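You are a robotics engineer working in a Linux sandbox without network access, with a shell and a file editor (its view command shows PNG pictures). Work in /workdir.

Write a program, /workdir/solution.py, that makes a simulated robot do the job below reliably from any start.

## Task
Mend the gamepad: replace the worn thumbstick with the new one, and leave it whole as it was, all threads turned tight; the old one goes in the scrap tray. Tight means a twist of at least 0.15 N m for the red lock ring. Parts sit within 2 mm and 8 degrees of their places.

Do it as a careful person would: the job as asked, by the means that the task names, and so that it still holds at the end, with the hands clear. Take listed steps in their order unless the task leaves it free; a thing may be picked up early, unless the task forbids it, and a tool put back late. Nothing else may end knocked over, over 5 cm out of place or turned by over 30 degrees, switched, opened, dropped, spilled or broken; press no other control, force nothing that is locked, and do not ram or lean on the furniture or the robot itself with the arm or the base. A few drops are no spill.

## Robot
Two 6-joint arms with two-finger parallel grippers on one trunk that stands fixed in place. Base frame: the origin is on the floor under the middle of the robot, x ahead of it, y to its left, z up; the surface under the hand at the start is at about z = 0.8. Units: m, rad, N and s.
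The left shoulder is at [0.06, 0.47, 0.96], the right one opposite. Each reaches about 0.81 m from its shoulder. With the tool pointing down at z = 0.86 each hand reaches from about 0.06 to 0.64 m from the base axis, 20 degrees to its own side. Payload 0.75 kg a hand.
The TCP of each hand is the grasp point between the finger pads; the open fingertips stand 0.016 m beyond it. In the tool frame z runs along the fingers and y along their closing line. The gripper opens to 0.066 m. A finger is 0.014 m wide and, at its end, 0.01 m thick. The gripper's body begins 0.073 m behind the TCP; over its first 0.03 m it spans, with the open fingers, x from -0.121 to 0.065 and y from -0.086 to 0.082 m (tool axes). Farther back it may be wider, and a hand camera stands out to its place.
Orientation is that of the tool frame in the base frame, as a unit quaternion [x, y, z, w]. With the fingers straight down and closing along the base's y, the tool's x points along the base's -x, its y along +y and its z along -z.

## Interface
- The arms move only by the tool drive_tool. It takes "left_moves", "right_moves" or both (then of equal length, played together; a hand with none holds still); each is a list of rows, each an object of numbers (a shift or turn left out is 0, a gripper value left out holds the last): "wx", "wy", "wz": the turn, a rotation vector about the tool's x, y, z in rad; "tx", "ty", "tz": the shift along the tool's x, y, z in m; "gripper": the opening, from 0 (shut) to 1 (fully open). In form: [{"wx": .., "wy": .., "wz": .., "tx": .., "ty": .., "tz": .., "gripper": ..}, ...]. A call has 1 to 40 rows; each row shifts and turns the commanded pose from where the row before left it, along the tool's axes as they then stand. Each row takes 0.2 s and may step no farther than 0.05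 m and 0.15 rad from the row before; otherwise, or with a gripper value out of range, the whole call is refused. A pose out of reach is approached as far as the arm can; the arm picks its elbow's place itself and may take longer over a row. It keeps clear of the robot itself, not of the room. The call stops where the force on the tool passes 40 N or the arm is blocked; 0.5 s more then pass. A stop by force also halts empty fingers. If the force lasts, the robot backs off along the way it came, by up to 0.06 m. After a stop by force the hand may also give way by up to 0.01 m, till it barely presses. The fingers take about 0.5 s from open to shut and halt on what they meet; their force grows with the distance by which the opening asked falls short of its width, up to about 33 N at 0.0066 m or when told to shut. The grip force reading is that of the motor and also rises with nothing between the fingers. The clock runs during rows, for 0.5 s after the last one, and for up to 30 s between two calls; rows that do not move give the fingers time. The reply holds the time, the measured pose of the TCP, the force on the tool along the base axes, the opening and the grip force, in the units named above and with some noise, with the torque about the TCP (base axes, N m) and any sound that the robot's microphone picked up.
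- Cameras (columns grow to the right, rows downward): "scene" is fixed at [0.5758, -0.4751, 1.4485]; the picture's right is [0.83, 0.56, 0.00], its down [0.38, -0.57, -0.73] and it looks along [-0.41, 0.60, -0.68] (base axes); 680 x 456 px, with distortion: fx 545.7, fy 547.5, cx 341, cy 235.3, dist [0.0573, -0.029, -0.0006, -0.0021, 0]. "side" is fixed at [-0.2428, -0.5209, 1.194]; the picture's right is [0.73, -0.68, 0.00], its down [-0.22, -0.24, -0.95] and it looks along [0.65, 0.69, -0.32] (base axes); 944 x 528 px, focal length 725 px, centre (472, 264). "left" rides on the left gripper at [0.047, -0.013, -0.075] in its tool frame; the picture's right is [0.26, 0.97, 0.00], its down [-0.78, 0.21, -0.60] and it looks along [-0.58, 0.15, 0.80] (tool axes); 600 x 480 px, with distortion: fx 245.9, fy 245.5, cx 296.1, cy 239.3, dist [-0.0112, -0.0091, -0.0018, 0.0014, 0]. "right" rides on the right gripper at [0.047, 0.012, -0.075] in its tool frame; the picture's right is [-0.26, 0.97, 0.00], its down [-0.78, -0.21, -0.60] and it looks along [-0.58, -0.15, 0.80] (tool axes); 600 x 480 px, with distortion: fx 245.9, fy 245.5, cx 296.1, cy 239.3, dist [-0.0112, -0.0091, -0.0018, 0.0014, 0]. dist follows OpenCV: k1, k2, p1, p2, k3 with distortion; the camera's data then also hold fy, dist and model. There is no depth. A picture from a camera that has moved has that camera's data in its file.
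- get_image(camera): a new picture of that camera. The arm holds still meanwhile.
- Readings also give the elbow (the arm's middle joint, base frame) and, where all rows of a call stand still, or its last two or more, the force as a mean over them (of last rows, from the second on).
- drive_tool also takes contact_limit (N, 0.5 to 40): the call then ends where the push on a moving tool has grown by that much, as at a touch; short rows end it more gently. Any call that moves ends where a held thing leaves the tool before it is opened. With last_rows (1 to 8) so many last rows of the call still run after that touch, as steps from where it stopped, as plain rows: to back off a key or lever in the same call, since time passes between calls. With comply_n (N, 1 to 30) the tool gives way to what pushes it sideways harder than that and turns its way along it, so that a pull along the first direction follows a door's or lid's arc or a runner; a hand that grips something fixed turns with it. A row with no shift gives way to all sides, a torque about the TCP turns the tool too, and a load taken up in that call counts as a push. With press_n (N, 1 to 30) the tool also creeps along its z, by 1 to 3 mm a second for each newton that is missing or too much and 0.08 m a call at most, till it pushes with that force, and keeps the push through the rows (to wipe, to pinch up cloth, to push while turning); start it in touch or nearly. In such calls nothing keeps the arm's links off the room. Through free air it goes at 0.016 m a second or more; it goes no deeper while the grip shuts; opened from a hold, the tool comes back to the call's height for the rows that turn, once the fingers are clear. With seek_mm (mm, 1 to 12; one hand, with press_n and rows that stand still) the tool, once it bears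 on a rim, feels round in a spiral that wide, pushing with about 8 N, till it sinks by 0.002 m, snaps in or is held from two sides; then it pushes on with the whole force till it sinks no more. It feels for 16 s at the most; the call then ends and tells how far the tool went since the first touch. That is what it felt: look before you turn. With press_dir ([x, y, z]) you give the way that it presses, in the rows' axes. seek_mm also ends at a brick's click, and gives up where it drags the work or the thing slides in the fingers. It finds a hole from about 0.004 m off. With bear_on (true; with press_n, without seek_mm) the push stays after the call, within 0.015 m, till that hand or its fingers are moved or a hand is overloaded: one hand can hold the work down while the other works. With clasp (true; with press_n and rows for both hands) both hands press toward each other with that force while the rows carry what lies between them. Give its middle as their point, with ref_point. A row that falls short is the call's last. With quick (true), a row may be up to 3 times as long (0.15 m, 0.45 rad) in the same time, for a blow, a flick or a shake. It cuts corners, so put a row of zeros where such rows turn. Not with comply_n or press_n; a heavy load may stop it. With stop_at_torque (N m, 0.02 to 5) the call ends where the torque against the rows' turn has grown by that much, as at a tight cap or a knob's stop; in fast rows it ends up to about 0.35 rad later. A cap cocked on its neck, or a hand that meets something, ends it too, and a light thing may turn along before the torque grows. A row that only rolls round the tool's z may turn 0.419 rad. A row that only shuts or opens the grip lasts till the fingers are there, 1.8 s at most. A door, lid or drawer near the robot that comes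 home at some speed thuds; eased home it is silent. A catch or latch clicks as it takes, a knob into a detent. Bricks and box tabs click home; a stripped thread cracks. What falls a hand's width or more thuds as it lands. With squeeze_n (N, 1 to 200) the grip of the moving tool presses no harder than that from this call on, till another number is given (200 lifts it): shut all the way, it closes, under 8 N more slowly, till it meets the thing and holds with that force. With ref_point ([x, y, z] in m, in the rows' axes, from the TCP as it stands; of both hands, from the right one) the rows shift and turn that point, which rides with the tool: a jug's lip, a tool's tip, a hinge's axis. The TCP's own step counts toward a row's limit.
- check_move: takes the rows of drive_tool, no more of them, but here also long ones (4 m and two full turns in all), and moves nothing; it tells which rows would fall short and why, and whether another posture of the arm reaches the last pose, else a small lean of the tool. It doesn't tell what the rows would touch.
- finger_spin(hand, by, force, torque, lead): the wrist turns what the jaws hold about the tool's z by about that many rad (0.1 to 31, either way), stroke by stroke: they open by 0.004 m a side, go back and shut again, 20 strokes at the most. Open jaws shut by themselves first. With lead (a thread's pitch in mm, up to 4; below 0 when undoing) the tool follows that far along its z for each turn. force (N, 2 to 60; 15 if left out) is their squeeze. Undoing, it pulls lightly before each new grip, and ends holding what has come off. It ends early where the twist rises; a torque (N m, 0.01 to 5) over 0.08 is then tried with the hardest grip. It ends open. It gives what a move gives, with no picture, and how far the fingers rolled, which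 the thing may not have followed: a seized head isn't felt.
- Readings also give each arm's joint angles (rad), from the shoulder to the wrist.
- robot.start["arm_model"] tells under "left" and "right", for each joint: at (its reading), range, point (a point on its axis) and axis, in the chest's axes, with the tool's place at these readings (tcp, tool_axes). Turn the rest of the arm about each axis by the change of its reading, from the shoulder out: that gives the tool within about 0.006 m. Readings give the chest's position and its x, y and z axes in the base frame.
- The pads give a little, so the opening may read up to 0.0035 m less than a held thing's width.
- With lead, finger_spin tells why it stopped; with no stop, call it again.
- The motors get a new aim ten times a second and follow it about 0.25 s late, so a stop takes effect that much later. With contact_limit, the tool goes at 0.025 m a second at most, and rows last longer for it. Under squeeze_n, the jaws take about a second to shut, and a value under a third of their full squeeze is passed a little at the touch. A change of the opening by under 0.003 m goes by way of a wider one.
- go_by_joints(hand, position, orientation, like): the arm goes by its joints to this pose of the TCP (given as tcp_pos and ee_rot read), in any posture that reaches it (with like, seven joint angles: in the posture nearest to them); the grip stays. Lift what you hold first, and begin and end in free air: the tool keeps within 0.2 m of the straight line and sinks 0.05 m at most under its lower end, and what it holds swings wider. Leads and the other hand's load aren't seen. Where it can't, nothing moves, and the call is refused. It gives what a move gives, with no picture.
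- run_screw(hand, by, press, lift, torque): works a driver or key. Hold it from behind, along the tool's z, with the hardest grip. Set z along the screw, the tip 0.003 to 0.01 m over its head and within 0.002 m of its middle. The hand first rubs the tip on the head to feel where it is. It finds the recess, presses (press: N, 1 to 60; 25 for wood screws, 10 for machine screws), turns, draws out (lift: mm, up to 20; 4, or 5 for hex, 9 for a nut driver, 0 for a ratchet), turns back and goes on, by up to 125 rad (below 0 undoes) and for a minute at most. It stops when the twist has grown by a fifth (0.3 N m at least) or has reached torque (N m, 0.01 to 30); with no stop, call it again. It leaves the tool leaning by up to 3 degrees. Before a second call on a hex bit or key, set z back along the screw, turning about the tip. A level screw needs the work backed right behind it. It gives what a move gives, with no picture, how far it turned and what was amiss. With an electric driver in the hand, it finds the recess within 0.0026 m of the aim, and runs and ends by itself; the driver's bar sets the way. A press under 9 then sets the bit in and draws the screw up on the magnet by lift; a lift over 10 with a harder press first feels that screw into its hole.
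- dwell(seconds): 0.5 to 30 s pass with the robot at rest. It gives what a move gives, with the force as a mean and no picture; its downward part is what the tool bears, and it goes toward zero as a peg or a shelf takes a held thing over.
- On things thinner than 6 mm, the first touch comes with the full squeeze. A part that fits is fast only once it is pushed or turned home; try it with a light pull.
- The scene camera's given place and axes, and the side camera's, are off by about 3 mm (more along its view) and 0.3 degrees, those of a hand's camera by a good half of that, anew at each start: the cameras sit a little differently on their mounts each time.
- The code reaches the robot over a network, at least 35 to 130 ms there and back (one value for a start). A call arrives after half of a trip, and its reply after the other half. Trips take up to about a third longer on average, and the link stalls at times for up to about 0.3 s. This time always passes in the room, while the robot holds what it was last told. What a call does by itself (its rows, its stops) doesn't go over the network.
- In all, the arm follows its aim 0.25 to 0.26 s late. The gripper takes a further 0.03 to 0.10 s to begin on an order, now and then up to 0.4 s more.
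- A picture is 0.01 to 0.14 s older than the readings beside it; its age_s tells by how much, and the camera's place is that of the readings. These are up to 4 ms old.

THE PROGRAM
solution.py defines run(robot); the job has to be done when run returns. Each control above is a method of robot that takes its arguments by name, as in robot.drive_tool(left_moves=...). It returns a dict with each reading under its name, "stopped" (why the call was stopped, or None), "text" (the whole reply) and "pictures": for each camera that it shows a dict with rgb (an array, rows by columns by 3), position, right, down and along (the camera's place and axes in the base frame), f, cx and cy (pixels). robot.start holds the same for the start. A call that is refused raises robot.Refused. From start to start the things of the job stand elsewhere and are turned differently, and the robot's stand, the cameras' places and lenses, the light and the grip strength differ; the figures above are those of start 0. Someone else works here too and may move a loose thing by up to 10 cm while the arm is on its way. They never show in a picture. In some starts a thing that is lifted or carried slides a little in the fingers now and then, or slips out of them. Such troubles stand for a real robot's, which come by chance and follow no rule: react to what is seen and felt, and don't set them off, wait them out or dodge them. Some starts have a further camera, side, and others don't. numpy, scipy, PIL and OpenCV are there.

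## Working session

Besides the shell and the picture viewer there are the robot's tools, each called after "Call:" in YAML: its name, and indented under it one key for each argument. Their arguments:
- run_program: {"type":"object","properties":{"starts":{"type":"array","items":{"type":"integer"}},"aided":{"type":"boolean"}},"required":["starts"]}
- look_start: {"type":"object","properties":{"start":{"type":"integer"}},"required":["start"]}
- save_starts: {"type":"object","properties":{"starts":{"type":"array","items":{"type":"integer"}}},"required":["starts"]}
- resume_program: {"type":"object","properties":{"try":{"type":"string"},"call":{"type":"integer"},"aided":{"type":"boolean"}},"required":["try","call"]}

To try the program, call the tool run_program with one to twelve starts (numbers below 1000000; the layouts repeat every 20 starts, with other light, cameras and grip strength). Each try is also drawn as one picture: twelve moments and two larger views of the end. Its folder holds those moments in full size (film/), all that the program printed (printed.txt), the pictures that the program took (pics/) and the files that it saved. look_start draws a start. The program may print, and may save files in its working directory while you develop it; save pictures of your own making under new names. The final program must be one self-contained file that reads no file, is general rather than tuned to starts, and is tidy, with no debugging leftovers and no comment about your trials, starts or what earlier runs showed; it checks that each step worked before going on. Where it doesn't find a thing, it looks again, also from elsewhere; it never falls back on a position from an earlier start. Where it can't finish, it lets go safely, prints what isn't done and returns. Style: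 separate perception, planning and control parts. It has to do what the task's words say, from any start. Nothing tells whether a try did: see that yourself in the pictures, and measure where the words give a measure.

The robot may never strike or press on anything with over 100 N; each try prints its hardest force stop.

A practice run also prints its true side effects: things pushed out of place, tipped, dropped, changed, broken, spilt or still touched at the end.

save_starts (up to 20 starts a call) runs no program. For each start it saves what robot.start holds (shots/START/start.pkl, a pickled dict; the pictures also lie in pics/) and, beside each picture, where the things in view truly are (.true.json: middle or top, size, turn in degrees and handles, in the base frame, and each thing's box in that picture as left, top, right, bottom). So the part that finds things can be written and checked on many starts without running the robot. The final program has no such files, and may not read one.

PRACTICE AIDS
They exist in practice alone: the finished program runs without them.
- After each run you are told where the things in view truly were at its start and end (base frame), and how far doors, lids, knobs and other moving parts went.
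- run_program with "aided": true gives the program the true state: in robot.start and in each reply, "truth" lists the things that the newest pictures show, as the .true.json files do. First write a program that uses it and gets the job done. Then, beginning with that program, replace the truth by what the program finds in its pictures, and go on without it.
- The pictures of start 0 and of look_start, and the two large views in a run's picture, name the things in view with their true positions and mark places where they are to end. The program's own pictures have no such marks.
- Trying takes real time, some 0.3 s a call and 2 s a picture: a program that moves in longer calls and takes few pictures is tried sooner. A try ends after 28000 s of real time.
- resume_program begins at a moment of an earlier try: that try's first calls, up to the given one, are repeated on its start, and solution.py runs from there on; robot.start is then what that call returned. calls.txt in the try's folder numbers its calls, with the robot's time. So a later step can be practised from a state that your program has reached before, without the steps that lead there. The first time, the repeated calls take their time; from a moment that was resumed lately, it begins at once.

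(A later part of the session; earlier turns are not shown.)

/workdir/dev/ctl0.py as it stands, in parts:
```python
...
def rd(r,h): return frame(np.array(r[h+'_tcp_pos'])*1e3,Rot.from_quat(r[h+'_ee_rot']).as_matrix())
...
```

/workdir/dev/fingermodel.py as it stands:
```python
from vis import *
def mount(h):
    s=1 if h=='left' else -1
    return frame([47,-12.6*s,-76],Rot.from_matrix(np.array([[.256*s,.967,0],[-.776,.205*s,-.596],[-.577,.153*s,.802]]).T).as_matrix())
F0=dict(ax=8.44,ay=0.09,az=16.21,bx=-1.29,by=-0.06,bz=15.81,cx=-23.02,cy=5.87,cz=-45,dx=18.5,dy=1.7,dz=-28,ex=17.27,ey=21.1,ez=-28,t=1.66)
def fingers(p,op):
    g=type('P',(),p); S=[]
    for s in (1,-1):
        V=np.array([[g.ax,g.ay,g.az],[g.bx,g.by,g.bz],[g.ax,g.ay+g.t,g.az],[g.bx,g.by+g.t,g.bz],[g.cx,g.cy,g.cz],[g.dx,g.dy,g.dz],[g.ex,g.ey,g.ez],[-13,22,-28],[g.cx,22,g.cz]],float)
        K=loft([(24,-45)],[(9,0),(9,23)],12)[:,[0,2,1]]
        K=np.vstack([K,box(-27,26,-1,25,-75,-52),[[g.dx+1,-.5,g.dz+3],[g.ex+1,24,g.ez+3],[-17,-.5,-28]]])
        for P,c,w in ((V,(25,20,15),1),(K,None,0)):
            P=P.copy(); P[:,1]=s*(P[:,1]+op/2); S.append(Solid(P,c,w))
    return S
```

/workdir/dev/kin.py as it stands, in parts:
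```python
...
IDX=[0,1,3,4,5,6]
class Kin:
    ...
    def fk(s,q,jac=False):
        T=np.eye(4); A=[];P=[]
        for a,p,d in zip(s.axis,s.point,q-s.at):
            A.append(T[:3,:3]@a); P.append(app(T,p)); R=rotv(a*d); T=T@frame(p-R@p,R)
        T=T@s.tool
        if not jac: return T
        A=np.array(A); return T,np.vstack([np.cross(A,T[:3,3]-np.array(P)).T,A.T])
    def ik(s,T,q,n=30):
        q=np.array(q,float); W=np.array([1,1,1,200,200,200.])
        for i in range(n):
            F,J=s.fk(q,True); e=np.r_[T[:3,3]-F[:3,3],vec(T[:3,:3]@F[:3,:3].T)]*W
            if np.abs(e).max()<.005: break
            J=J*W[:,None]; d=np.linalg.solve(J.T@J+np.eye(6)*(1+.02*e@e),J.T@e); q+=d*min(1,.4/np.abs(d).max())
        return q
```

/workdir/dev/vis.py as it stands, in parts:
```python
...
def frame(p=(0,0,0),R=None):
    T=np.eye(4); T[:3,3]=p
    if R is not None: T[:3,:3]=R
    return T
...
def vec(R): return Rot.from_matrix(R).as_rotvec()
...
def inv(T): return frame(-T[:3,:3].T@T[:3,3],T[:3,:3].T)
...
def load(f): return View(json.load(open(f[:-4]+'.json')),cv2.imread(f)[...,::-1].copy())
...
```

Call:
run_program:
  starts: [0]
  aided: true

```text
start 0: the program ran to its end; ended at 77 s after 79 calls; force stops 0; side effects: none; picture: runs/004_start0/film.png
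truly, at the start (base frame, m): new thumbstick middle [0.384, 0.216, 0.82], turned 3.0 degrees; red lock ring middle [0.363, 0.121, 0.835], turned -90.0 degrees; black oval cover middle [0.363, 0.095, 0.837], turned -90.0 degrees; worn thumbstick middle [0.363, 0.121, 0.836], turned -90.0 degrees; pad scrap top [0.332, -0.153, 0.804], turned -90.0 degrees; spare part block middle [0.325, -0.057, 0.806], turned -90.0 degrees; scrap tray middle [0.332, -0.153, 0.811], turned -90.0 degrees; white gamepad middle [0.367, 0.095, 0.826], turned -90.0 degrees; repair card middle [0.444, -0.117, 0.85], turned -97.0 degrees; white trackball middle [0.47, 0.285, 0.818], turned -114.0 degrees; blue parts tray middle [0.47, 0.285, 0.808], turned -114.0 degrees; kitchen scale tare button middle [0.564, 0.335, 0.819], slid to -0.0 (shut 0.0, open 0.002); grey resin ball cup middle [0.67, 0.22, 0.806], turned -90.0 degrees; steel parts dish middle [0.6, -0.13, 0.821], turned -90.0 degrees; kitchen scale middle [0.65, 0.39, 0.809], turned -90.0 degrees; cell tester key middle [0.688, 0.092, 0.818], slid to -0.0 (shut 0.0, open 0.002)
truly, at the end (base frame, m): new thumbstick middle [0.384, 0.216, 0.82], turned 3.0 degrees; red lock ring middle [0.363, 0.121, 0.835], turned -90.0 degrees; black oval cover middle [0.363, 0.095, 0.837], turned -90.0 degrees; worn thumbstick middle [0.363, 0.121, 0.836], turned -90.0 degrees; pad scrap top [0.332, -0.153, 0.804], turned -90.0 degrees; white gamepad middle [0.367, 0.095, 0.826], turned -90.0 degrees; spare part block middle [0.325, -0.057, 0.806], turned -90.0 degrees; white trackball middle [0.47, 0.285, 0.818], turned -114.0 degrees; blue parts tray middle [0.47, 0.285, 0.808], turned -114.0 degrees; repair card middle [0.444,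 -0.117, 0.85], turned -97.0 degrees; scrap tray middle [0.332, -0.153, 0.811], turned -90.0 degrees; kitchen scale tare button middle [0.564, 0.335, 0.819], slid to -0.0 (shut 0.0, open 0.002); cell tester key middle [0.688, 0.092, 0.818], slid to -0.0 (shut 0.0, open 0.002); grey resin ball cup middle [0.67, 0.22, 0.806], turned -90.0 degrees; white battery cell middle [0.679, 0.0, 0.807], turned -90.0 degrees; steel parts dish middle [0.6, -0.13, 0.821], turned -90.0 degrees
truly, parts that move: kitchen scale tare button slides from 0 (shut) to 2 (open) mm: -0 at the start, -0 to -0 on the way, -0 at the end; cell tester key slides from 0 (shut) to 2 (open) mm: -0 at the start, -0 to -0 on the way, -0 at the end
 8.7   2.1  -0.4] read [ -3.8   7.6 -19.9 -17.6 -26.4 -22.1] [0.8, -1.4, -3.6]
[-23 -23 -33 -49  41  42] cmd-read [ -2.2 -13.1 -11.6  -4.8  -0.9   1.3] read [-23.3 -16.2 -53.7 -53.   17.6  17.9] [2.2, -2.8, -4.0]
[ 38  30  13  30 -19  15] cmd-read [-4.6 15.  -2.1 10.  -1.1 -2.4] read [ 16.7 -14.3 -50.1 -38.2  -0.8  36.9] [0.1, -0.2, 2.7]
[0 0 0 0 0 0] cmd-read [-4.9 12.8 -3.9  4.7  0.5 -4.2] read [ 17.  -12.1 -48.3 -33.   -2.3  38.7] [-2.2, 2.2, 1.2]
[ 41  31 -16  49  26 -22] cmd-read [  1.1   9.3 -10.6   7.8   2.2  -2.6] read [ 51.7  22.4 -57.6  12.5  22.   15.3] [-4.8, 8.0, -1.8]
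[-18  26  19 -44  26 -49] cmd-read [ 1.   6.8  8.6 -0.2 -2.7 -6.4] read [ 34.3  50.7 -57.5 -23.1  52.6 -29.8] [1.0, -0.5, 2.3]
[-22 -26  48  18 -50  40] cmd-read [ -0.1 -19.1   9.2   7.9  -8.3   1.6] read [ 13.   50.7 -10.5 -13.1   8.7   2.5] [6.6, -7.8, -0.7]
[ 25 -30  11  30  49 -21] cmd-read [  1.6 -17.1   0.1   7.3   6.5  -4.3] read [ 36.6  18.6   9.3  17.2  42.7 -13.1] [6.4, -8.0, -0.9]
[-46  11  22 -50 -20  44] cmd-read [-0.2 -5.5  3.3 -3.6 -4.8  5.8] read [ -7.8  17.6  28.2 -21.9  33.5  20.8] [4.2, -4.2, 0.5]
[0 0 0 0 0 0] cmd-read [-0.  -4.9  2.  -3.6 -4.1  5.9] read [ -8.   17.   29.5 -21.9  32.8  20.7] [3.9, -3.9, 1.1]
[-25  40 -11  28  25  29] cmd-read [ 0.5 10.4 -9.4  4.7 -0.4  3.9] read [-33.   42.2  29.9  -2.3  53.9  51.8] [-5.5, 5.8, -0.6]
[ 26 -42 -34 -44 -39 -34] cmd-read [  3.2 -15.2 -13.    0.2  -2.1  -4.3] read [-10.2  26.1  -0.7 -42.2  16.4  25.9] [1.0, -1.3, -3.4]
[-13 -49 -32  41  31 -34] cmd-read [ -1.7 -20.2  -6.1   6.   -2.9  -0.7] read [-18.3 -17.4 -39.3  -7.1  48.4 -12.2] [4.0, -4.0, -3.1]
[ 33  16  48 -16 -30  16] cmd-read [ 3.2 -0.2  1.5  1.1 -2.4  2.9] read [  9.6 -21.1   1.3 -18.4  17.5   0.1] [3.6, -4.7, 1.0]
[ 12  17  18 -31 -28 -48] cmd-read [ 6.1 12.4 -2.6 -1.8  1.8 -0.5] read [ 18.6 -16.6  23.  -46.9 -14.8 -44.9] [1.4, -0.9, 3.0]
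[0 0 0 0 0 0] cmd-read [ 5.4 11.5 -3.8  0.2  3.3  0.9] read [ 19.3 -15.8  24.2 -48.9 -16.3 -46.3] [0.5, 0.2, 3.3]
[-44  48 -11  15 -24  14] cmd-read [ 3.   5.5 -7.3  6.5 -0.9  3.4] read [-22.2  37.8  16.9 -40.6 -36.5 -35.1] [-4.6, 5.2, 0.2]
[ 22  14 -40  36  34 -11] cmd-read [ 5.   4.8 -3.6  5.7  0.6 -2.1] read [ -2.6  52.4 -26.5  -3.7  -3.8 -40.9] [-5.6, 6.4, -0.5]
[-25 -11  13  19 -27  29] cmd-read [ 0.7 -6.3  6.9  8.7 -3.5  6.6] read [-23.7  52.7 -23.7  11.9 -26.3 -21.1] [4.1, -3.6, 1.7]
[ 43  12 -14 -49  40 -24] cmd-read [ 3.4  5.8 -2.  -2.6 -0.5 -0.8] read [ 16.6  53.  -28.6 -25.2  10.9 -37.2] [-5.9, 6.1, -0.1]
```

```bash
cd /workdir; cat runs/004_start0/printed.txt
```

```text
go left [363. 121. 927.] err [0.3 4.1 2.3] [0.214 0.141 0.411] None [-4.8, 5.6, -0.3] 0.0663 t 2.3
[0 0 0 0 0 0] cmd-read [ 6.3 10.1 -8.2 -0.  -1.9 -0.9] read [0. 0. 0. 0. 0. 0.] [-4.8, 4.7, -0.3]
[ 4 -4  4  4  4  4] cmd-read [ 6.1  4.3 -2.7  3.3  0.5  1.8] read [ 4.2  1.8 -1.6  0.7  1.6  1.3] [-1.3, 1.5, -0.6]
[ 4 -4  4  4  4  4] cmd-read [ 2.1  1.4  0.2  9.1 -2.5 -0.9] read [12.2  0.7 -0.5 -1.1  8.6  8. ] [-4.7, 4.8, -1.2]
[ 4 -4  4  4  4  4] cmd-read [ 5.9 -3.1  4.2  3.9  0.9  1. ] read [12.3  1.2 -0.4  8.1  9.2 10.1] [0.7, -1.2, -0.4]
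[ 4 -4  4  4  4  4] cmd-read [ 2.5 -6.7  5.1  8.4  3.2  0.2] read [19.7  0.8  2.7  7.6 10.9 14.9] [3.2, -3.8, 0.6]
[ 4 -4  4  4  4  4] cmd-read [  2.5 -11.6   7.3   4.1   0.1   2.4] read [23.8  1.7  4.5 15.9 18.  16.7] [2.3, -2.8, -0.8]
[ 4 -4  4  4  4  4] cmd-read [  1.  -15.3  10.3   6.6   1.    1.4] read [29.2  1.4  5.5 17.4 21.1 21.7] [5.3, -6.0, -1.0]
[ 4 -4  4  4  4  4] cmd-read [  4.1 -19.4  11.7   3.5  -4.6   3.5] read [30.2  1.5  8.1 24.5 30.7 23.6] [3.4, -3.7, -1.4]
[ 4 -4  4  4  4  4] cmd-read [  2.4 -20.6   7.7   8.5   2.2   1.7] read [35.9 -1.3 16.1 23.5 27.9 29.4] [7.6, -8.8, -0.8]
[ 4 -4  4  4  4  4] cmd-read [  5.1 -23.7  11.3   2.9  -1.5   5.1] read [37.2 -2.1 16.5 33.1 35.6 30. ] [5.6, -6.9, -1.9]
[ 4 -4  4  4  4  4] cmd-read [  4.  -19.1   7.7   7.9  -1.    3.7] read [ 42.3 -10.8  24.1  32.1  39.1  35.4] [6.8, -8.3, -1.2]
[-4  4 -4 -4 -4 -4] cmd-read [  0.5 -15.6   4.7   2.4  -9.3   0.5] read [ 41.8 -10.3  23.   33.6  43.4  34.6] [0.4, -1.9, -2.2]
[-4  4 -4 -4 -4 -4] cmd-read [ -1.2 -11.    0.9   0.3  -4.   -1.6] read [ 39.5 -10.9  22.9  31.7  34.1  32.6] [1.3, -1.7, -1.7]
[-4  4 -4 -4 -4 -4] cmd-read [-1.  -6.4 -0.8  0.6 -6.2 -2.5] read [ 35.2 -11.5  20.6  27.4  32.3  29.6] [-2.6, 2.5, -1.5]
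[-4  4 -4 -4 -4 -4] cmd-read [-3.8 -3.5 -2.5  0.8 -6.5 -6.4] read [ 34.  -10.4  18.3  23.2  28.6  29.5] [-3.9, 3.2, -1.0]
[-4  4 -4 -4 -4 -4] cmd-read [-3.7  0.6 -1.9  0.6 -6.  -7.4] read [ 30.  -10.5  13.7  19.4  24.   26.5] [-2.9, 4.4, -0.8]
[-4  4 -4 -4 -4 -4] cmd-read [-2.9  5.  -4.9 -0.5 -3.9 -7.3] read [ 25.1 -10.9  12.7  16.5  18.   22.4] [-5.3, 6.3, -0.4]
[-4  4 -4 -4 -4 -4] cmd-read [-1.4  5.1 -2.3 -1.5 -3.2 -6.6] read [19.6 -7.   6.1 13.5 13.2 17.7] [-1.8, 1.6, -0.2]
[-4  4 -4 -4 -4 -4] cmd-read [ 0.9  4.7 -2.  -5.4 -7.1 -4.4] read [13.4 -2.6  1.8 13.4 13.2 11.5] [-5.1, 6.8, -0.4]
[-4  4 -4 -4 -4 -4] cmd-read [-2.8  6.3 -6.   1.9 -2.  -2.2] read [13.1 -0.2  1.8  2.1  4.1  5.3] [-4.6, 5.3, 1.0]
[-4  4 -4 -4 -4 -4] cmd-read [-1.7  5.1 -4.4 -1.4 -4.5 -3.1] read [ 8.   5.  -3.8  1.4  2.6  2.1] [-6.1, 6.2, -1.0]
[-4  4 -4 -4 -4 -4] cmd-read [-2.7  4.8 -5.  -2.  -4.5 -5. ] read [ 5.   9.3 -7.2 -2.  -1.4  0.1] [-5.7, 6.3, 0.3]
[-4  4 -4 -4 -4 -4] cmd-read [-0.8  7.  -4.6 -3.3 -3.4 -3.8] read [ -1.   11.2 -11.6  -4.7  -6.5  -5.1] [-5.2, 3.9, -0.2]
[-4  4 -4 -4 -4 -4] cmd-read [-0.4  5.5 -3.1  3.2 -2.4 -3. ] read [ -5.3  16.6 -17.1 -15.2 -11.5  -9.9] [-5.3, 5.5, -0.4]
[-4  4 -4 -4 -4 -4] cmd-read [-3.7  4.3 -1.2  1.2 -1.4 -5.9] read [ -6.   21.8 -23.  -17.2 -16.5 -11. ] [-2.1, 2.2, 0.9]
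[-4  4 -4 -4 -4 -4] cmd-read [-2.1  4.8 -1.9 -2.9 -5.1 -5.3] read [-11.6  25.3 -26.3 -17.1 -16.8 -15.6] [-4.9, 5.9, -0.8]
[-4  4 -4 -4 -4 -4] cmd-read [-3.7  3.  -0.7  4.2 -1.4 -7.4] read [-14.1  31.1 -31.5 -28.2 -24.5 -17.5] [-1.6, 2.2, 1.2]
[ 4 -4  4  4  4  4] cmd-read [ 1.  -0.8  1.4  6.2  5.  -2.3] read [-14.7  31.  -29.6 -26.2 -26.9 -18.6] [1.2, -1.2, 0.4]
[ 4 -4  4  4  4  4] cmd-read [ 5.4 -4.3  4.1  1.7 -2.3  4.8] read [-15.1  30.4 -28.3 -17.7 -15.6 -21.7] [1.0, 0.2, -0.6]
[ 4 -4  4  4  4  4] cmd-read [ 1.8 -8.4  6.6  4.5 -0.7  1.5] read [ -7.5  30.5 -26.8 -16.5 -13.3 -14.4] [4.1, -2.4, -0.1]
[ 4 -4  4  4  4  4] cmd-read [ -0.4 -13.4   4.5  11.8   0.8  -1.7] read [ -1.3  31.5 -20.7 -19.8 -10.7  -7.2] [6.1, -6.1, -0.1]
[ 4 -4  4  4  4  4] cmd-read [  3.6 -16.1   0.3   5.3   6.8   2.6] read [ -1.3  30.2 -12.5  -9.3 -12.7  -7.5] [6.2, -6.0, -1.3]
[ 4 -4  4  4  4  4] cmd-read [  2.8 -20.6   5.3   5.9   0.7   5.6] read [  3.5  30.7 -13.5  -5.9  -2.6  -6.5] [5.2, -6.7, -2.1]
[ 4 -4  4  4  4  4] cmd-read [  0.6 -21.5   6.   12.2  -0.2  -6.2] read [  9.7  27.6 -10.2  -8.2   2.3   9.3] [6.4, -6.8, -1.0]
[ 4 -4  4  4  4  4] cmd-read [  4.2 -20.5   4.7   4.3   1.8  -1.9] read [10.1 22.6 -4.9  3.7  4.3  9. ] [7.4, -8.3, -0.7]
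[ 4 -4  4  4  4  4] cmd-read [  3.3 -21.7   6.8   5.4  -2.7   0.7] read [14.9 19.8 -3.   6.6 12.8 10.3] [5.4, -5.8, -2.9]
[ 4 -4  4  4  4  4] cmd-read [  1.1 -19.2   5.2   9.2   0.5  -1.5] read [21.2 13.4  2.6  6.8 13.6 16.6] [6.9, -8.1, -0.6]
[ 4 -4  4  4  4  4] cmd-read [  2.8 -23.   10.1   5.7  -4.6   0.6] read [23.4 13.2  1.7 14.3 22.7 18.5] [6.5, -6.2, -2.3]
[ 4 -4  4  4  4  4] cmd-read [  0.2 -18.6   3.9   9.5   1.2  -0.2] read [30.1  4.7 11.9 14.5 20.9 23.3] [8.1, -8.2, -0.9]
[0 0 0 0 0 0] cmd-read [ -0.4 -17.9   3.9   9.4   0.5  -0.8] read [30.7  4.  11.9 14.6 21.6 23.9] [7.2, -6.6, -1.5]
[0 0 0 0 0 0] cmd-read [ -0.8 -17.3   3.6   9.4   0.2  -1.2] read [31.   3.4 12.2 14.6 21.9 24.3] [5.2, -6.0, -1.0]
[0 0 0 0 0 0] cmd-read [ -1.1 -17.1   4.    9.4  -0.4  -1.5] read [31.3  3.2 11.8 14.6 22.5 24.6] [5.4, -5.7, -1.7]
[-48  22  27 -43 -26 -32] cmd-read [ 2.3  5.2  3.1 -1.6 -0.4 -0.4] read [-20.    3.4  39.7 -17.5  -3.9  -8.5] [0.6, -0.5, 2.5]
[0 0 0 0 0 0] cmd-read [ 1.6  5.2  2.   0.4  0.1 -1.7] read [-19.3   3.4  40.7 -19.5  -4.3  -7.2] [0.9, -0.2, 2.0]
[-23 -42 -22  28  15  26] cmd-read [  2.  -19.6  -4.3   2.7  -2.7   7.3] read [-42.9 -13.3  24.9   6.4  13.8   9.9] [1.2, -0.9, -4.0]
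[ 21  29 -49 -48 -39  32] cmd-read [ 1.1  7.8 -7.9 -2.2 -6.9  3.1] read [-20.8 -11.3 -20.7 -37.3 -21.   45.8] [-4.8, 3.9, 0.2]
[ 31 -15  35  41  35 -47] cmd-read [-0.4 -7.9 12.7  9.7 -0.1 -6.9] read [ 11.4 -10.3  -6.4  -8.1   6.8   9.1] [2.6, -4.0, 0.3]
[-12  36  44  34  20 -44] cmd-read [-1.4  6.5  7.8  4.6  1.8 -3.4] read [ -0.1  11.   42.6  30.8  25.2 -38. ] [-0.5, -0.1, 1.8]
[ 16  43 -37 -41  18  42] cmd-read [ 4.7  4.9 -2.2 -0.3 -3.1  2.9] read [ 9.8 55.4 15.3 -5.9 47.8 -2.2] [-4.0, 4.9, 0.7]
[0 0 0 0 0 0] cmd-read [ 1.6  5.2 -2.2  4.6 -1.  -1.5] read [ 12.8  55.1  15.3 -10.7  45.7   2.2] [-4.4, 3.5, -0.4]
[-44 -45 -29 -21 -10  36] cmd-read [  1.9 -15.8 -11.3  -3.2  -1.9   5.5] read [-31.9  31.   -4.5 -23.8  36.3  31. ] [1.5, -2.0, -4.0]
[-19  36 -42  49  16 -29] cmd-read [  1.1  10.9 -12.4   5.6   3.4  -4.3] read [-49.7  39.9 -45.6  15.9  47.1  11.5] [-6.0, 6.0, -1.4]
[ 11 -37  47 -43 -45  36] cmd-read [  7.1 -21.2   8.   -5.3  -7.7   6.9] read [-44.8  35.  -19.2 -16.3  12.7  36.8] [7.6, -8.5, -0.9]
[ 43 -13  43  17  25 -23] cmd-read [ -0.6 -17.2   4.9   8.2  -1.5  -5.8] read [  6.1  18.5  26.9 -13.2  31.5  26.8] [6.5, -8.3, -1.7]
[-10  20 -27 -14 -35 -25] cmd-read [ -1.2   5.1 -17.9  -0.3   0.6  -5.5] read [ -3.5  16.7  22.9 -19.   -6.    1.3] [-2.7, 3.8, -0.8]
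[0 0 0 0 0 0] cmd-read [ -1.    4.5 -11.9  -0.9  -0.3  -6.1] read [ -3.6  17.4  16.8 -18.3  -5.    1.9] [-3.4, 3.0, -0.9]
[-45  35  42  24 -32 -18] cmd-read [-0.8 10.5  1.2  4.  -0.6 -0.3] read [-48.5  46.7  46.2   0.4 -36.5 -21.8] [0.7, -0.3, 2.5]
[ 13 -20 -41 -38 -15 -25] cmd-read [  6.4 -11.2 -12.8  -3.3  -1.2  -2.9] read [-42.8  48.   19.7 -30.2 -51.  -44.3] [-0.1, -0.7, -3.9]
[ 33 -44 -39  25  28  25] cmd-read [  0.9 -14.4 -12.3   8.7   2.1  -0.4] read [ -3.8   7.6 -19.9 -17.6 -26.4 -22.1] [0.8, -1.4, -3.6]
[-23 -23 -33 -49  41  42] cmd-read [ -2.2 -13.1 -11.6  -4.8  -0.9   1.3] read [-23.3 -16.2 -53.7 -53.   17.6  17.9] [2.2, -2.8, -4.0]
[ 38  30  13  30 -19  15] cmd-read [-4.6 15.  -2.1 10.  -1.1 -2.4] read [ 16.7 -14.3 -50.1 -38.2  -0.8  36.9] [0.1, -0.2, 2.7]
[0 0 0 0 0 0] cmd-read [-4.9 12.8 -3.9  4.7  0.5 -4.2] read [ 17.  -12.1 -48.3 -33.   -2.3  38.7] [-2.2, 2.2, 1.2]
[ 41  31 -16  49  26 -22] cmd-read [  1.1   9.3 -10.6   7.8   2.2  -2.6] read [ 51.7  22.4 -57.6  12.5  22.   15.3] [-4.8, 8.0, -1.8]
[-18  26  19 -44  26 -49] cmd-read [ 1.   6.8  8.6 -0.2 -2.7 -6.4] read [ 34.3  50.7 -57.5 -23.1  52.6 -29.8] [1.0, -0.5, 2.3]
[-22 -26  48  18 -50  40] cmd-read [ -0.1 -19.1   9.2   7.9  -8.3   1.6] read [ 13.   50.7 -10.5 -13.1   8.7   2.5] [6.6, -7.8, -0.7]
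[ 25 -30  11  30  49 -21] cmd-read [  1.6 -17.1   0.1   7.3   6.5  -4.3] read [ 36.6  18.6   9.3  17.2  42.7 -13.1] [6.4, -8.0, -0.9]
[-46  11  22 -50 -20  44] cmd-read [-0.2 -5.5  3.3 -3.6 -4.8  5.8] read [ -7.8  17.6  28.2 -21.9  33.5  20.8] [4.2, -4.2, 0.5]
[0 0 0 0 0 0] cmd-read [-0.  -4.9  2.  -3.6 -4.1  5.9] read [ -8.   17.   29.5 -21.9  32.8  20.7] [3.9, -3.9, 1.1]
[-25  40 -11  28  25  29] cmd-read [ 0.5 10.4 -9.4  4.7 -0.4  3.9] read [-33.   42.2  29.9  -2.3  53.9  51.8] [-5.5, 5.8, -0.6]
[ 26 -42 -34 -44 -39 -34] cmd-read [  3.2 -15.2 -13.    0.2  -2.1  -4.3] read [-10.2  26.1  -0.7 -42.2  16.4  25.9] [1.0, -1.3, -3.4]
[-13 -49 -32  41  31 -34] cmd-read [ -1.7 -20.2  -6.1   6.   -2.9  -0.7] read [-18.3 -17.4 -39.3  -7.1  48.4 -12.2] [4.0, -4.0, -3.1]
[ 33  16  48 -16 -30  16] cmd-read [ 3.2 -0.2  1.5  1.1 -2.4  2.9] read [  9.6 -21.1   1.3 -18.4  17.5   0.1] [3.6, -4.7, 1.0]
[ 12  17  18 -31 -28 -48] cmd-read [ 6.1 12.4 -2.6 -1.8  1.8 -0.5] read [ 18.6 -16.6  23.  -46.9 -14.8 -44.9] [1.4, -0.9, 3.0]
[0 0 0 0 0 0] cmd-read [ 5.4 11.5 -3.8  0.2  3.3  0.9] read [ 19.3 -15.8  24.2 -48.9 -16.3 -46.3] [0.5, 0.2, 3.3]
[-44  48 -11  15 -24  14] cmd-read [ 3.   5.5 -7.3  6.5 -0.9  3.4] read [-22.2  37.8  16.9 -40.6 -36.5 -35.1] [-4.6, 5.2, 0.2]
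[ 22  14 -40  36  34 -11] cmd-read [ 5.   4.8 -3.6  5.7  0.6 -2.1] read [ -2.6  52.4 -26.5  -3.7  -3.8 -40.9] [-5.6, 6.4, -0.5]
[-25 -11  13  19 -27  29] cmd-read [ 0.7 -6.3  6.9  8.7 -3.5  6.6] read [-23.7  52.7 -23.7  11.9 -26.3 -21.1] [4.1, -3.6, 1.7]
[ 43  12 -14 -49  40 -24] cmd-read [ 3.4  5.8 -2.  -2.6 -0.5 -0.8] read [ 16.6  53.  -28.6 -25.2  10.9 -37.2] [-5.9, 6.1, -0.1]
```

```bash
cd /workdir/dev; cat > t7.py <<'EOF'
from ctl0 import *
from fingermodel import *
from kin import *
from scipy.optimize import least_squares
P,shots,poses=pickle.load(open('padba.pkl','rb'))
for st in (0,7):
    S=pickle.load(open(f'../shots/{st}/start.pkl','rb')); L=pickle.load(open(f'../runs/003_start{st}/log.pkl','rb'))
    for h in ('left','right'):
        K=Kin(S,h); D=[]
        for sh in shots:
            if sh['key'][0]!=st or isinstance(sh['key'][1],str): continue
            k=sh['key'][1]; e=L[k]
            if e[1]!=h: continue
            Tt=sh['W']@inv(poses[sh['key']]['T'])@sh['others'][0][0]
            q0=np.array(e[3][h+'_joint angles'])[IDX]
            q=K.ik(sh['view'].T@inv(mount(h)),q0); F,J=K.fk(q,True)
            tau=J.T@np.r_[e[3][h+'_ft_force'],np.array(e[3][h+'_torque'])*1e3]/1e3
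            D.append((q,Tt,J[2]/500,tau,K.ik(rd(e[3],h),q0)))
        def res(x,mask,alt):
            x=x*mask; out=[]
            for q,Tt,g,tau,qq in D:
                if alt: q=qq
                F=frame(x[9:12])@K.fk(q+x[:6]*1e-3+x[12:18]*g*1e-3+x[18:24]*tau*1e-3)@frame(x[6:9])
                out.append(np.r_[F[:3,3]-Tt[:3,3],vec(F[:3,:3]@Tt[:3,:3].T)*200])
            return np.r_[np.ravel(out),x*.01]
        for name,mask,alt in [('off',[1]*6+[0]*18,0),('+tool',[1]*9+[0]*15,0),('+base',[1]*6+[0]*3+[1]*3+[0]*12,0),('+both',[1]*12+[0]*12,0),('+sag',[1]*18+[0]*6,0),('+sag rd',[1]*18+[0]*6,1),('+tau',[1]*24,0)]:
            r=least_squares(res,np.zeros(24),args=(np.array(mask),alt)); e=r.fun[:-24].reshape(-1,6)
            print(st,h,name,'rms',e.std(0).round(2),r.x[np.array(mask)>0].round(1))
EOF
python3 t7.py
```

```text
0 left off rms [0.62 0.7  0.31 0.48 0.4  0.26] [ 34.1   9.6  -7.4 -84.1  -3.7   5.6]
0 left +tool rms [0.27 0.26 0.22 0.48 0.4  0.22] [ 34.6   8.2  -8.1 -84.   -1.6   5.9  -0.9   0.1   1. ]
0 left +base rms [0.49 0.69 0.2  0.38 0.33 0.14] [ 24.4   2.9  -7.  -84.1   2.1  -4.1  -3.   -3.9  -3.2]
0 left +both rms [0.16 0.15 0.15 0.38 0.33 0.13] [ 24.6   4.8  -9.4 -84.1   2.7  -4.   -0.9   0.1  -0.1  -3.4  -3.5  -3.1]
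0 left +sag rms [0.15 0.16 0.15 0.38 0.33 0.12] [ 24.6   1.5  -6.8 -84.1   3.6  -4.   -0.9   0.2  -0.1  -3.3  -3.7  -3.6   0.   -2.1   3.9   1.2  -4.8   0. ]
0 left +sag rd rms [0.21 0.35 0.24 0.44 0.44 0.25] [ 24.5  -0.5  -2.7 -85.5   3.3  -3.8  -0.3   0.2   0.1  -3.   -4.9  -4.1  -0.   -0.8   5.7  27.3  -2.3   0.1]
0 left +tau rms [0.15 0.14 0.12 0.37 0.32 0.13] [ 24.6   5.4  -6.5 -84.    2.7  -3.9  -0.8   0.2  -0.2  -3.3  -3.7  -3.3   0.    1.3   4.    0.3  -5.   -0.    0.5  -0.    0.1  -1.6   0.    5.6]
0 right off rms [0.52 0.75 1.49 0.88 0.52 0.43] [  20.5   -9.9   18.3  -21.4  -47.3 -122.2]
0 right +tool rms [0.5  0.68 1.53 0.88 0.51 0.41] [  21.2  -15.1   19.6  -21.5  -44.  -122.    -0.4    0.2    2.6]
0 right +base rms [0.46 0.41 1.32 0.89 0.43 0.27] [   7.3    1.3    4.7  -18.   -49.4 -135.8   -7.8    0.2    1.6]
0 right +both rms [0.3  0.38 1.29 0.88 0.43 0.26] [   8.3    1.8    2.4  -18.3  -47.5 -135.    -0.3    0.4   -0.1   -7.3   -0.3    1.1]
0 right +sag rms [0.27 0.36 1.27 0.83 0.38 0.23] [   8.9   -2.6   35.6  -19.4  -46.7 -135.2   -0.3    0.4    1.1   -6.6    1.    -1.5   -0.     5.    40.6  -24.6  -41.8   -0. ]
0 right +sag rd rms [0.43 0.53 2.02 1.27 0.7  0.38] [   8.7   -6.3   34.8  -19.7  -44.4 -135.7   -0.1    0.2    0.6   -6.2    2.4   -4.3   -0.     5.9   37.4  -18.5  -35.8    0.2]
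0 right +tau rms [0.27 0.34 1.26 0.83 0.38 0.23] [   9.3   -5.1   34.6  -19.6  -46.7 -134.7   -0.3    0.4    1.    -6.3    0.9   -1.5   -0.     2.5   39.5  -23.9  -41.4   -0.1    0.1    0.2    0.1    0.5   -0.2    8.3]
7 left off rms [0.38 0.41 0.28 0.72 0.67 0.27] [ -8.5  -5.    3.5  24.4  -2.5 -14.2]
7 left +tool rms [0.25 0.37 0.26 0.72 0.67 0.3 ] [ -8.4  -4.4   4.7  24.4  -4.1 -14.2  -0.1  -0.2  -0.6]
7 left +base rms [0.37 0.38 0.24 0.72 0.63 0.24] [ -5.4   0.3  -4.   24.4  -0.6 -11.   -0.1   2.2   0. ]
7 left +both rms [0.19 0.21 0.25 0.72 0.62 0.21] [ -5.3   0.7  -9.1  24.3   4.2 -10.6  -0.1  -0.2  -1.9  -0.5   2.5  -3.1]
7 left +sag rms [0.19 0.22 0.26 0.7  0.6  0.21] [ -5.1   6.6 -16.6  24.    4.1 -10.5  -0.1  -0.2  -2.3  -1.    3.3  -3.1   0.    2.9  -7.3  18.8   9.2   0. ]
7 left +sag rd rms [0.18 0.17 0.19 0.75 0.57 0.25] [ -6.2   3.8 -12.9  22.7   3.5 -10.3   0.1  -0.1  -2.   -1.4   2.3  -2.5  -0.    2.8  -6.8  30.    9.8   0. ]
7 left +tau rms [0.21 0.23 0.24 0.68 0.6  0.21] [ -5.4   7.7 -13.1  24.1   3.9 -10.7  -0.1  -0.2  -2.6  -1.    3.   -3.4   0.    5.2  -3.3  14.9   7.1  -0.   -0.5  -0.4   0.2  -4.3  -0.1   3.6]
7 right off rms [0.37 0.44 0.43 0.34 0.43 0.37] [  6.5  10.9 -10.7 -23.4  17.  -41.2]
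7 right +tool rms [0.28 0.29 0.42 0.34 0.44 0.36] [  6.1  13.9 -11.  -23.4  15.1 -41.3  -0.1   0.2  -1.7]
7 right +base rms [0.37 0.4  0.42 0.29 0.43 0.3 ] [ -0.6  10.6  -7.1 -22.3  13.8 -47.8  -3.4   1.7   1. ]
7 right +both rms [0.28 0.32 0.41 0.29 0.43 0.31] [  0.1  11.2 -10.5 -22.4  16.7 -47.4  -0.1   0.2  -1.9  -2.7   1.7  -1.6]
7 right +sag rms [0.28 0.28 0.41 0.29 0.38 0.29] [  0.3  11.1  -5.3 -22.8  15.5 -47.5  -0.1   0.2  -0.9  -2.8   1.7  -1.1  -0.    0.7   8.4 -10.7 -33.3  -0.1]
7 right +sag rd rms [0.24 0.28 0.36 0.34 0.46 0.32] [ -1.1   5.4  -9.5 -22.6  16.  -49.3   0.1   0.1  -0.6  -2.9   2.2  -2.    0.   -2.5  -0.3  -5.5 -19.8  -0.2]
7 right +tau rms [0.28 0.26 0.36 0.29 0.38 0.28] [  0.5   2.6 -10.7 -22.9  15.  -47.1  -0.1   0.2  -1.   -2.7   1.4  -0.6   0.   -8.1   1.3 -11.6 -28.2  -0.1  -0.5   0.5  -0.   -0.4   0.1   3.5]
```

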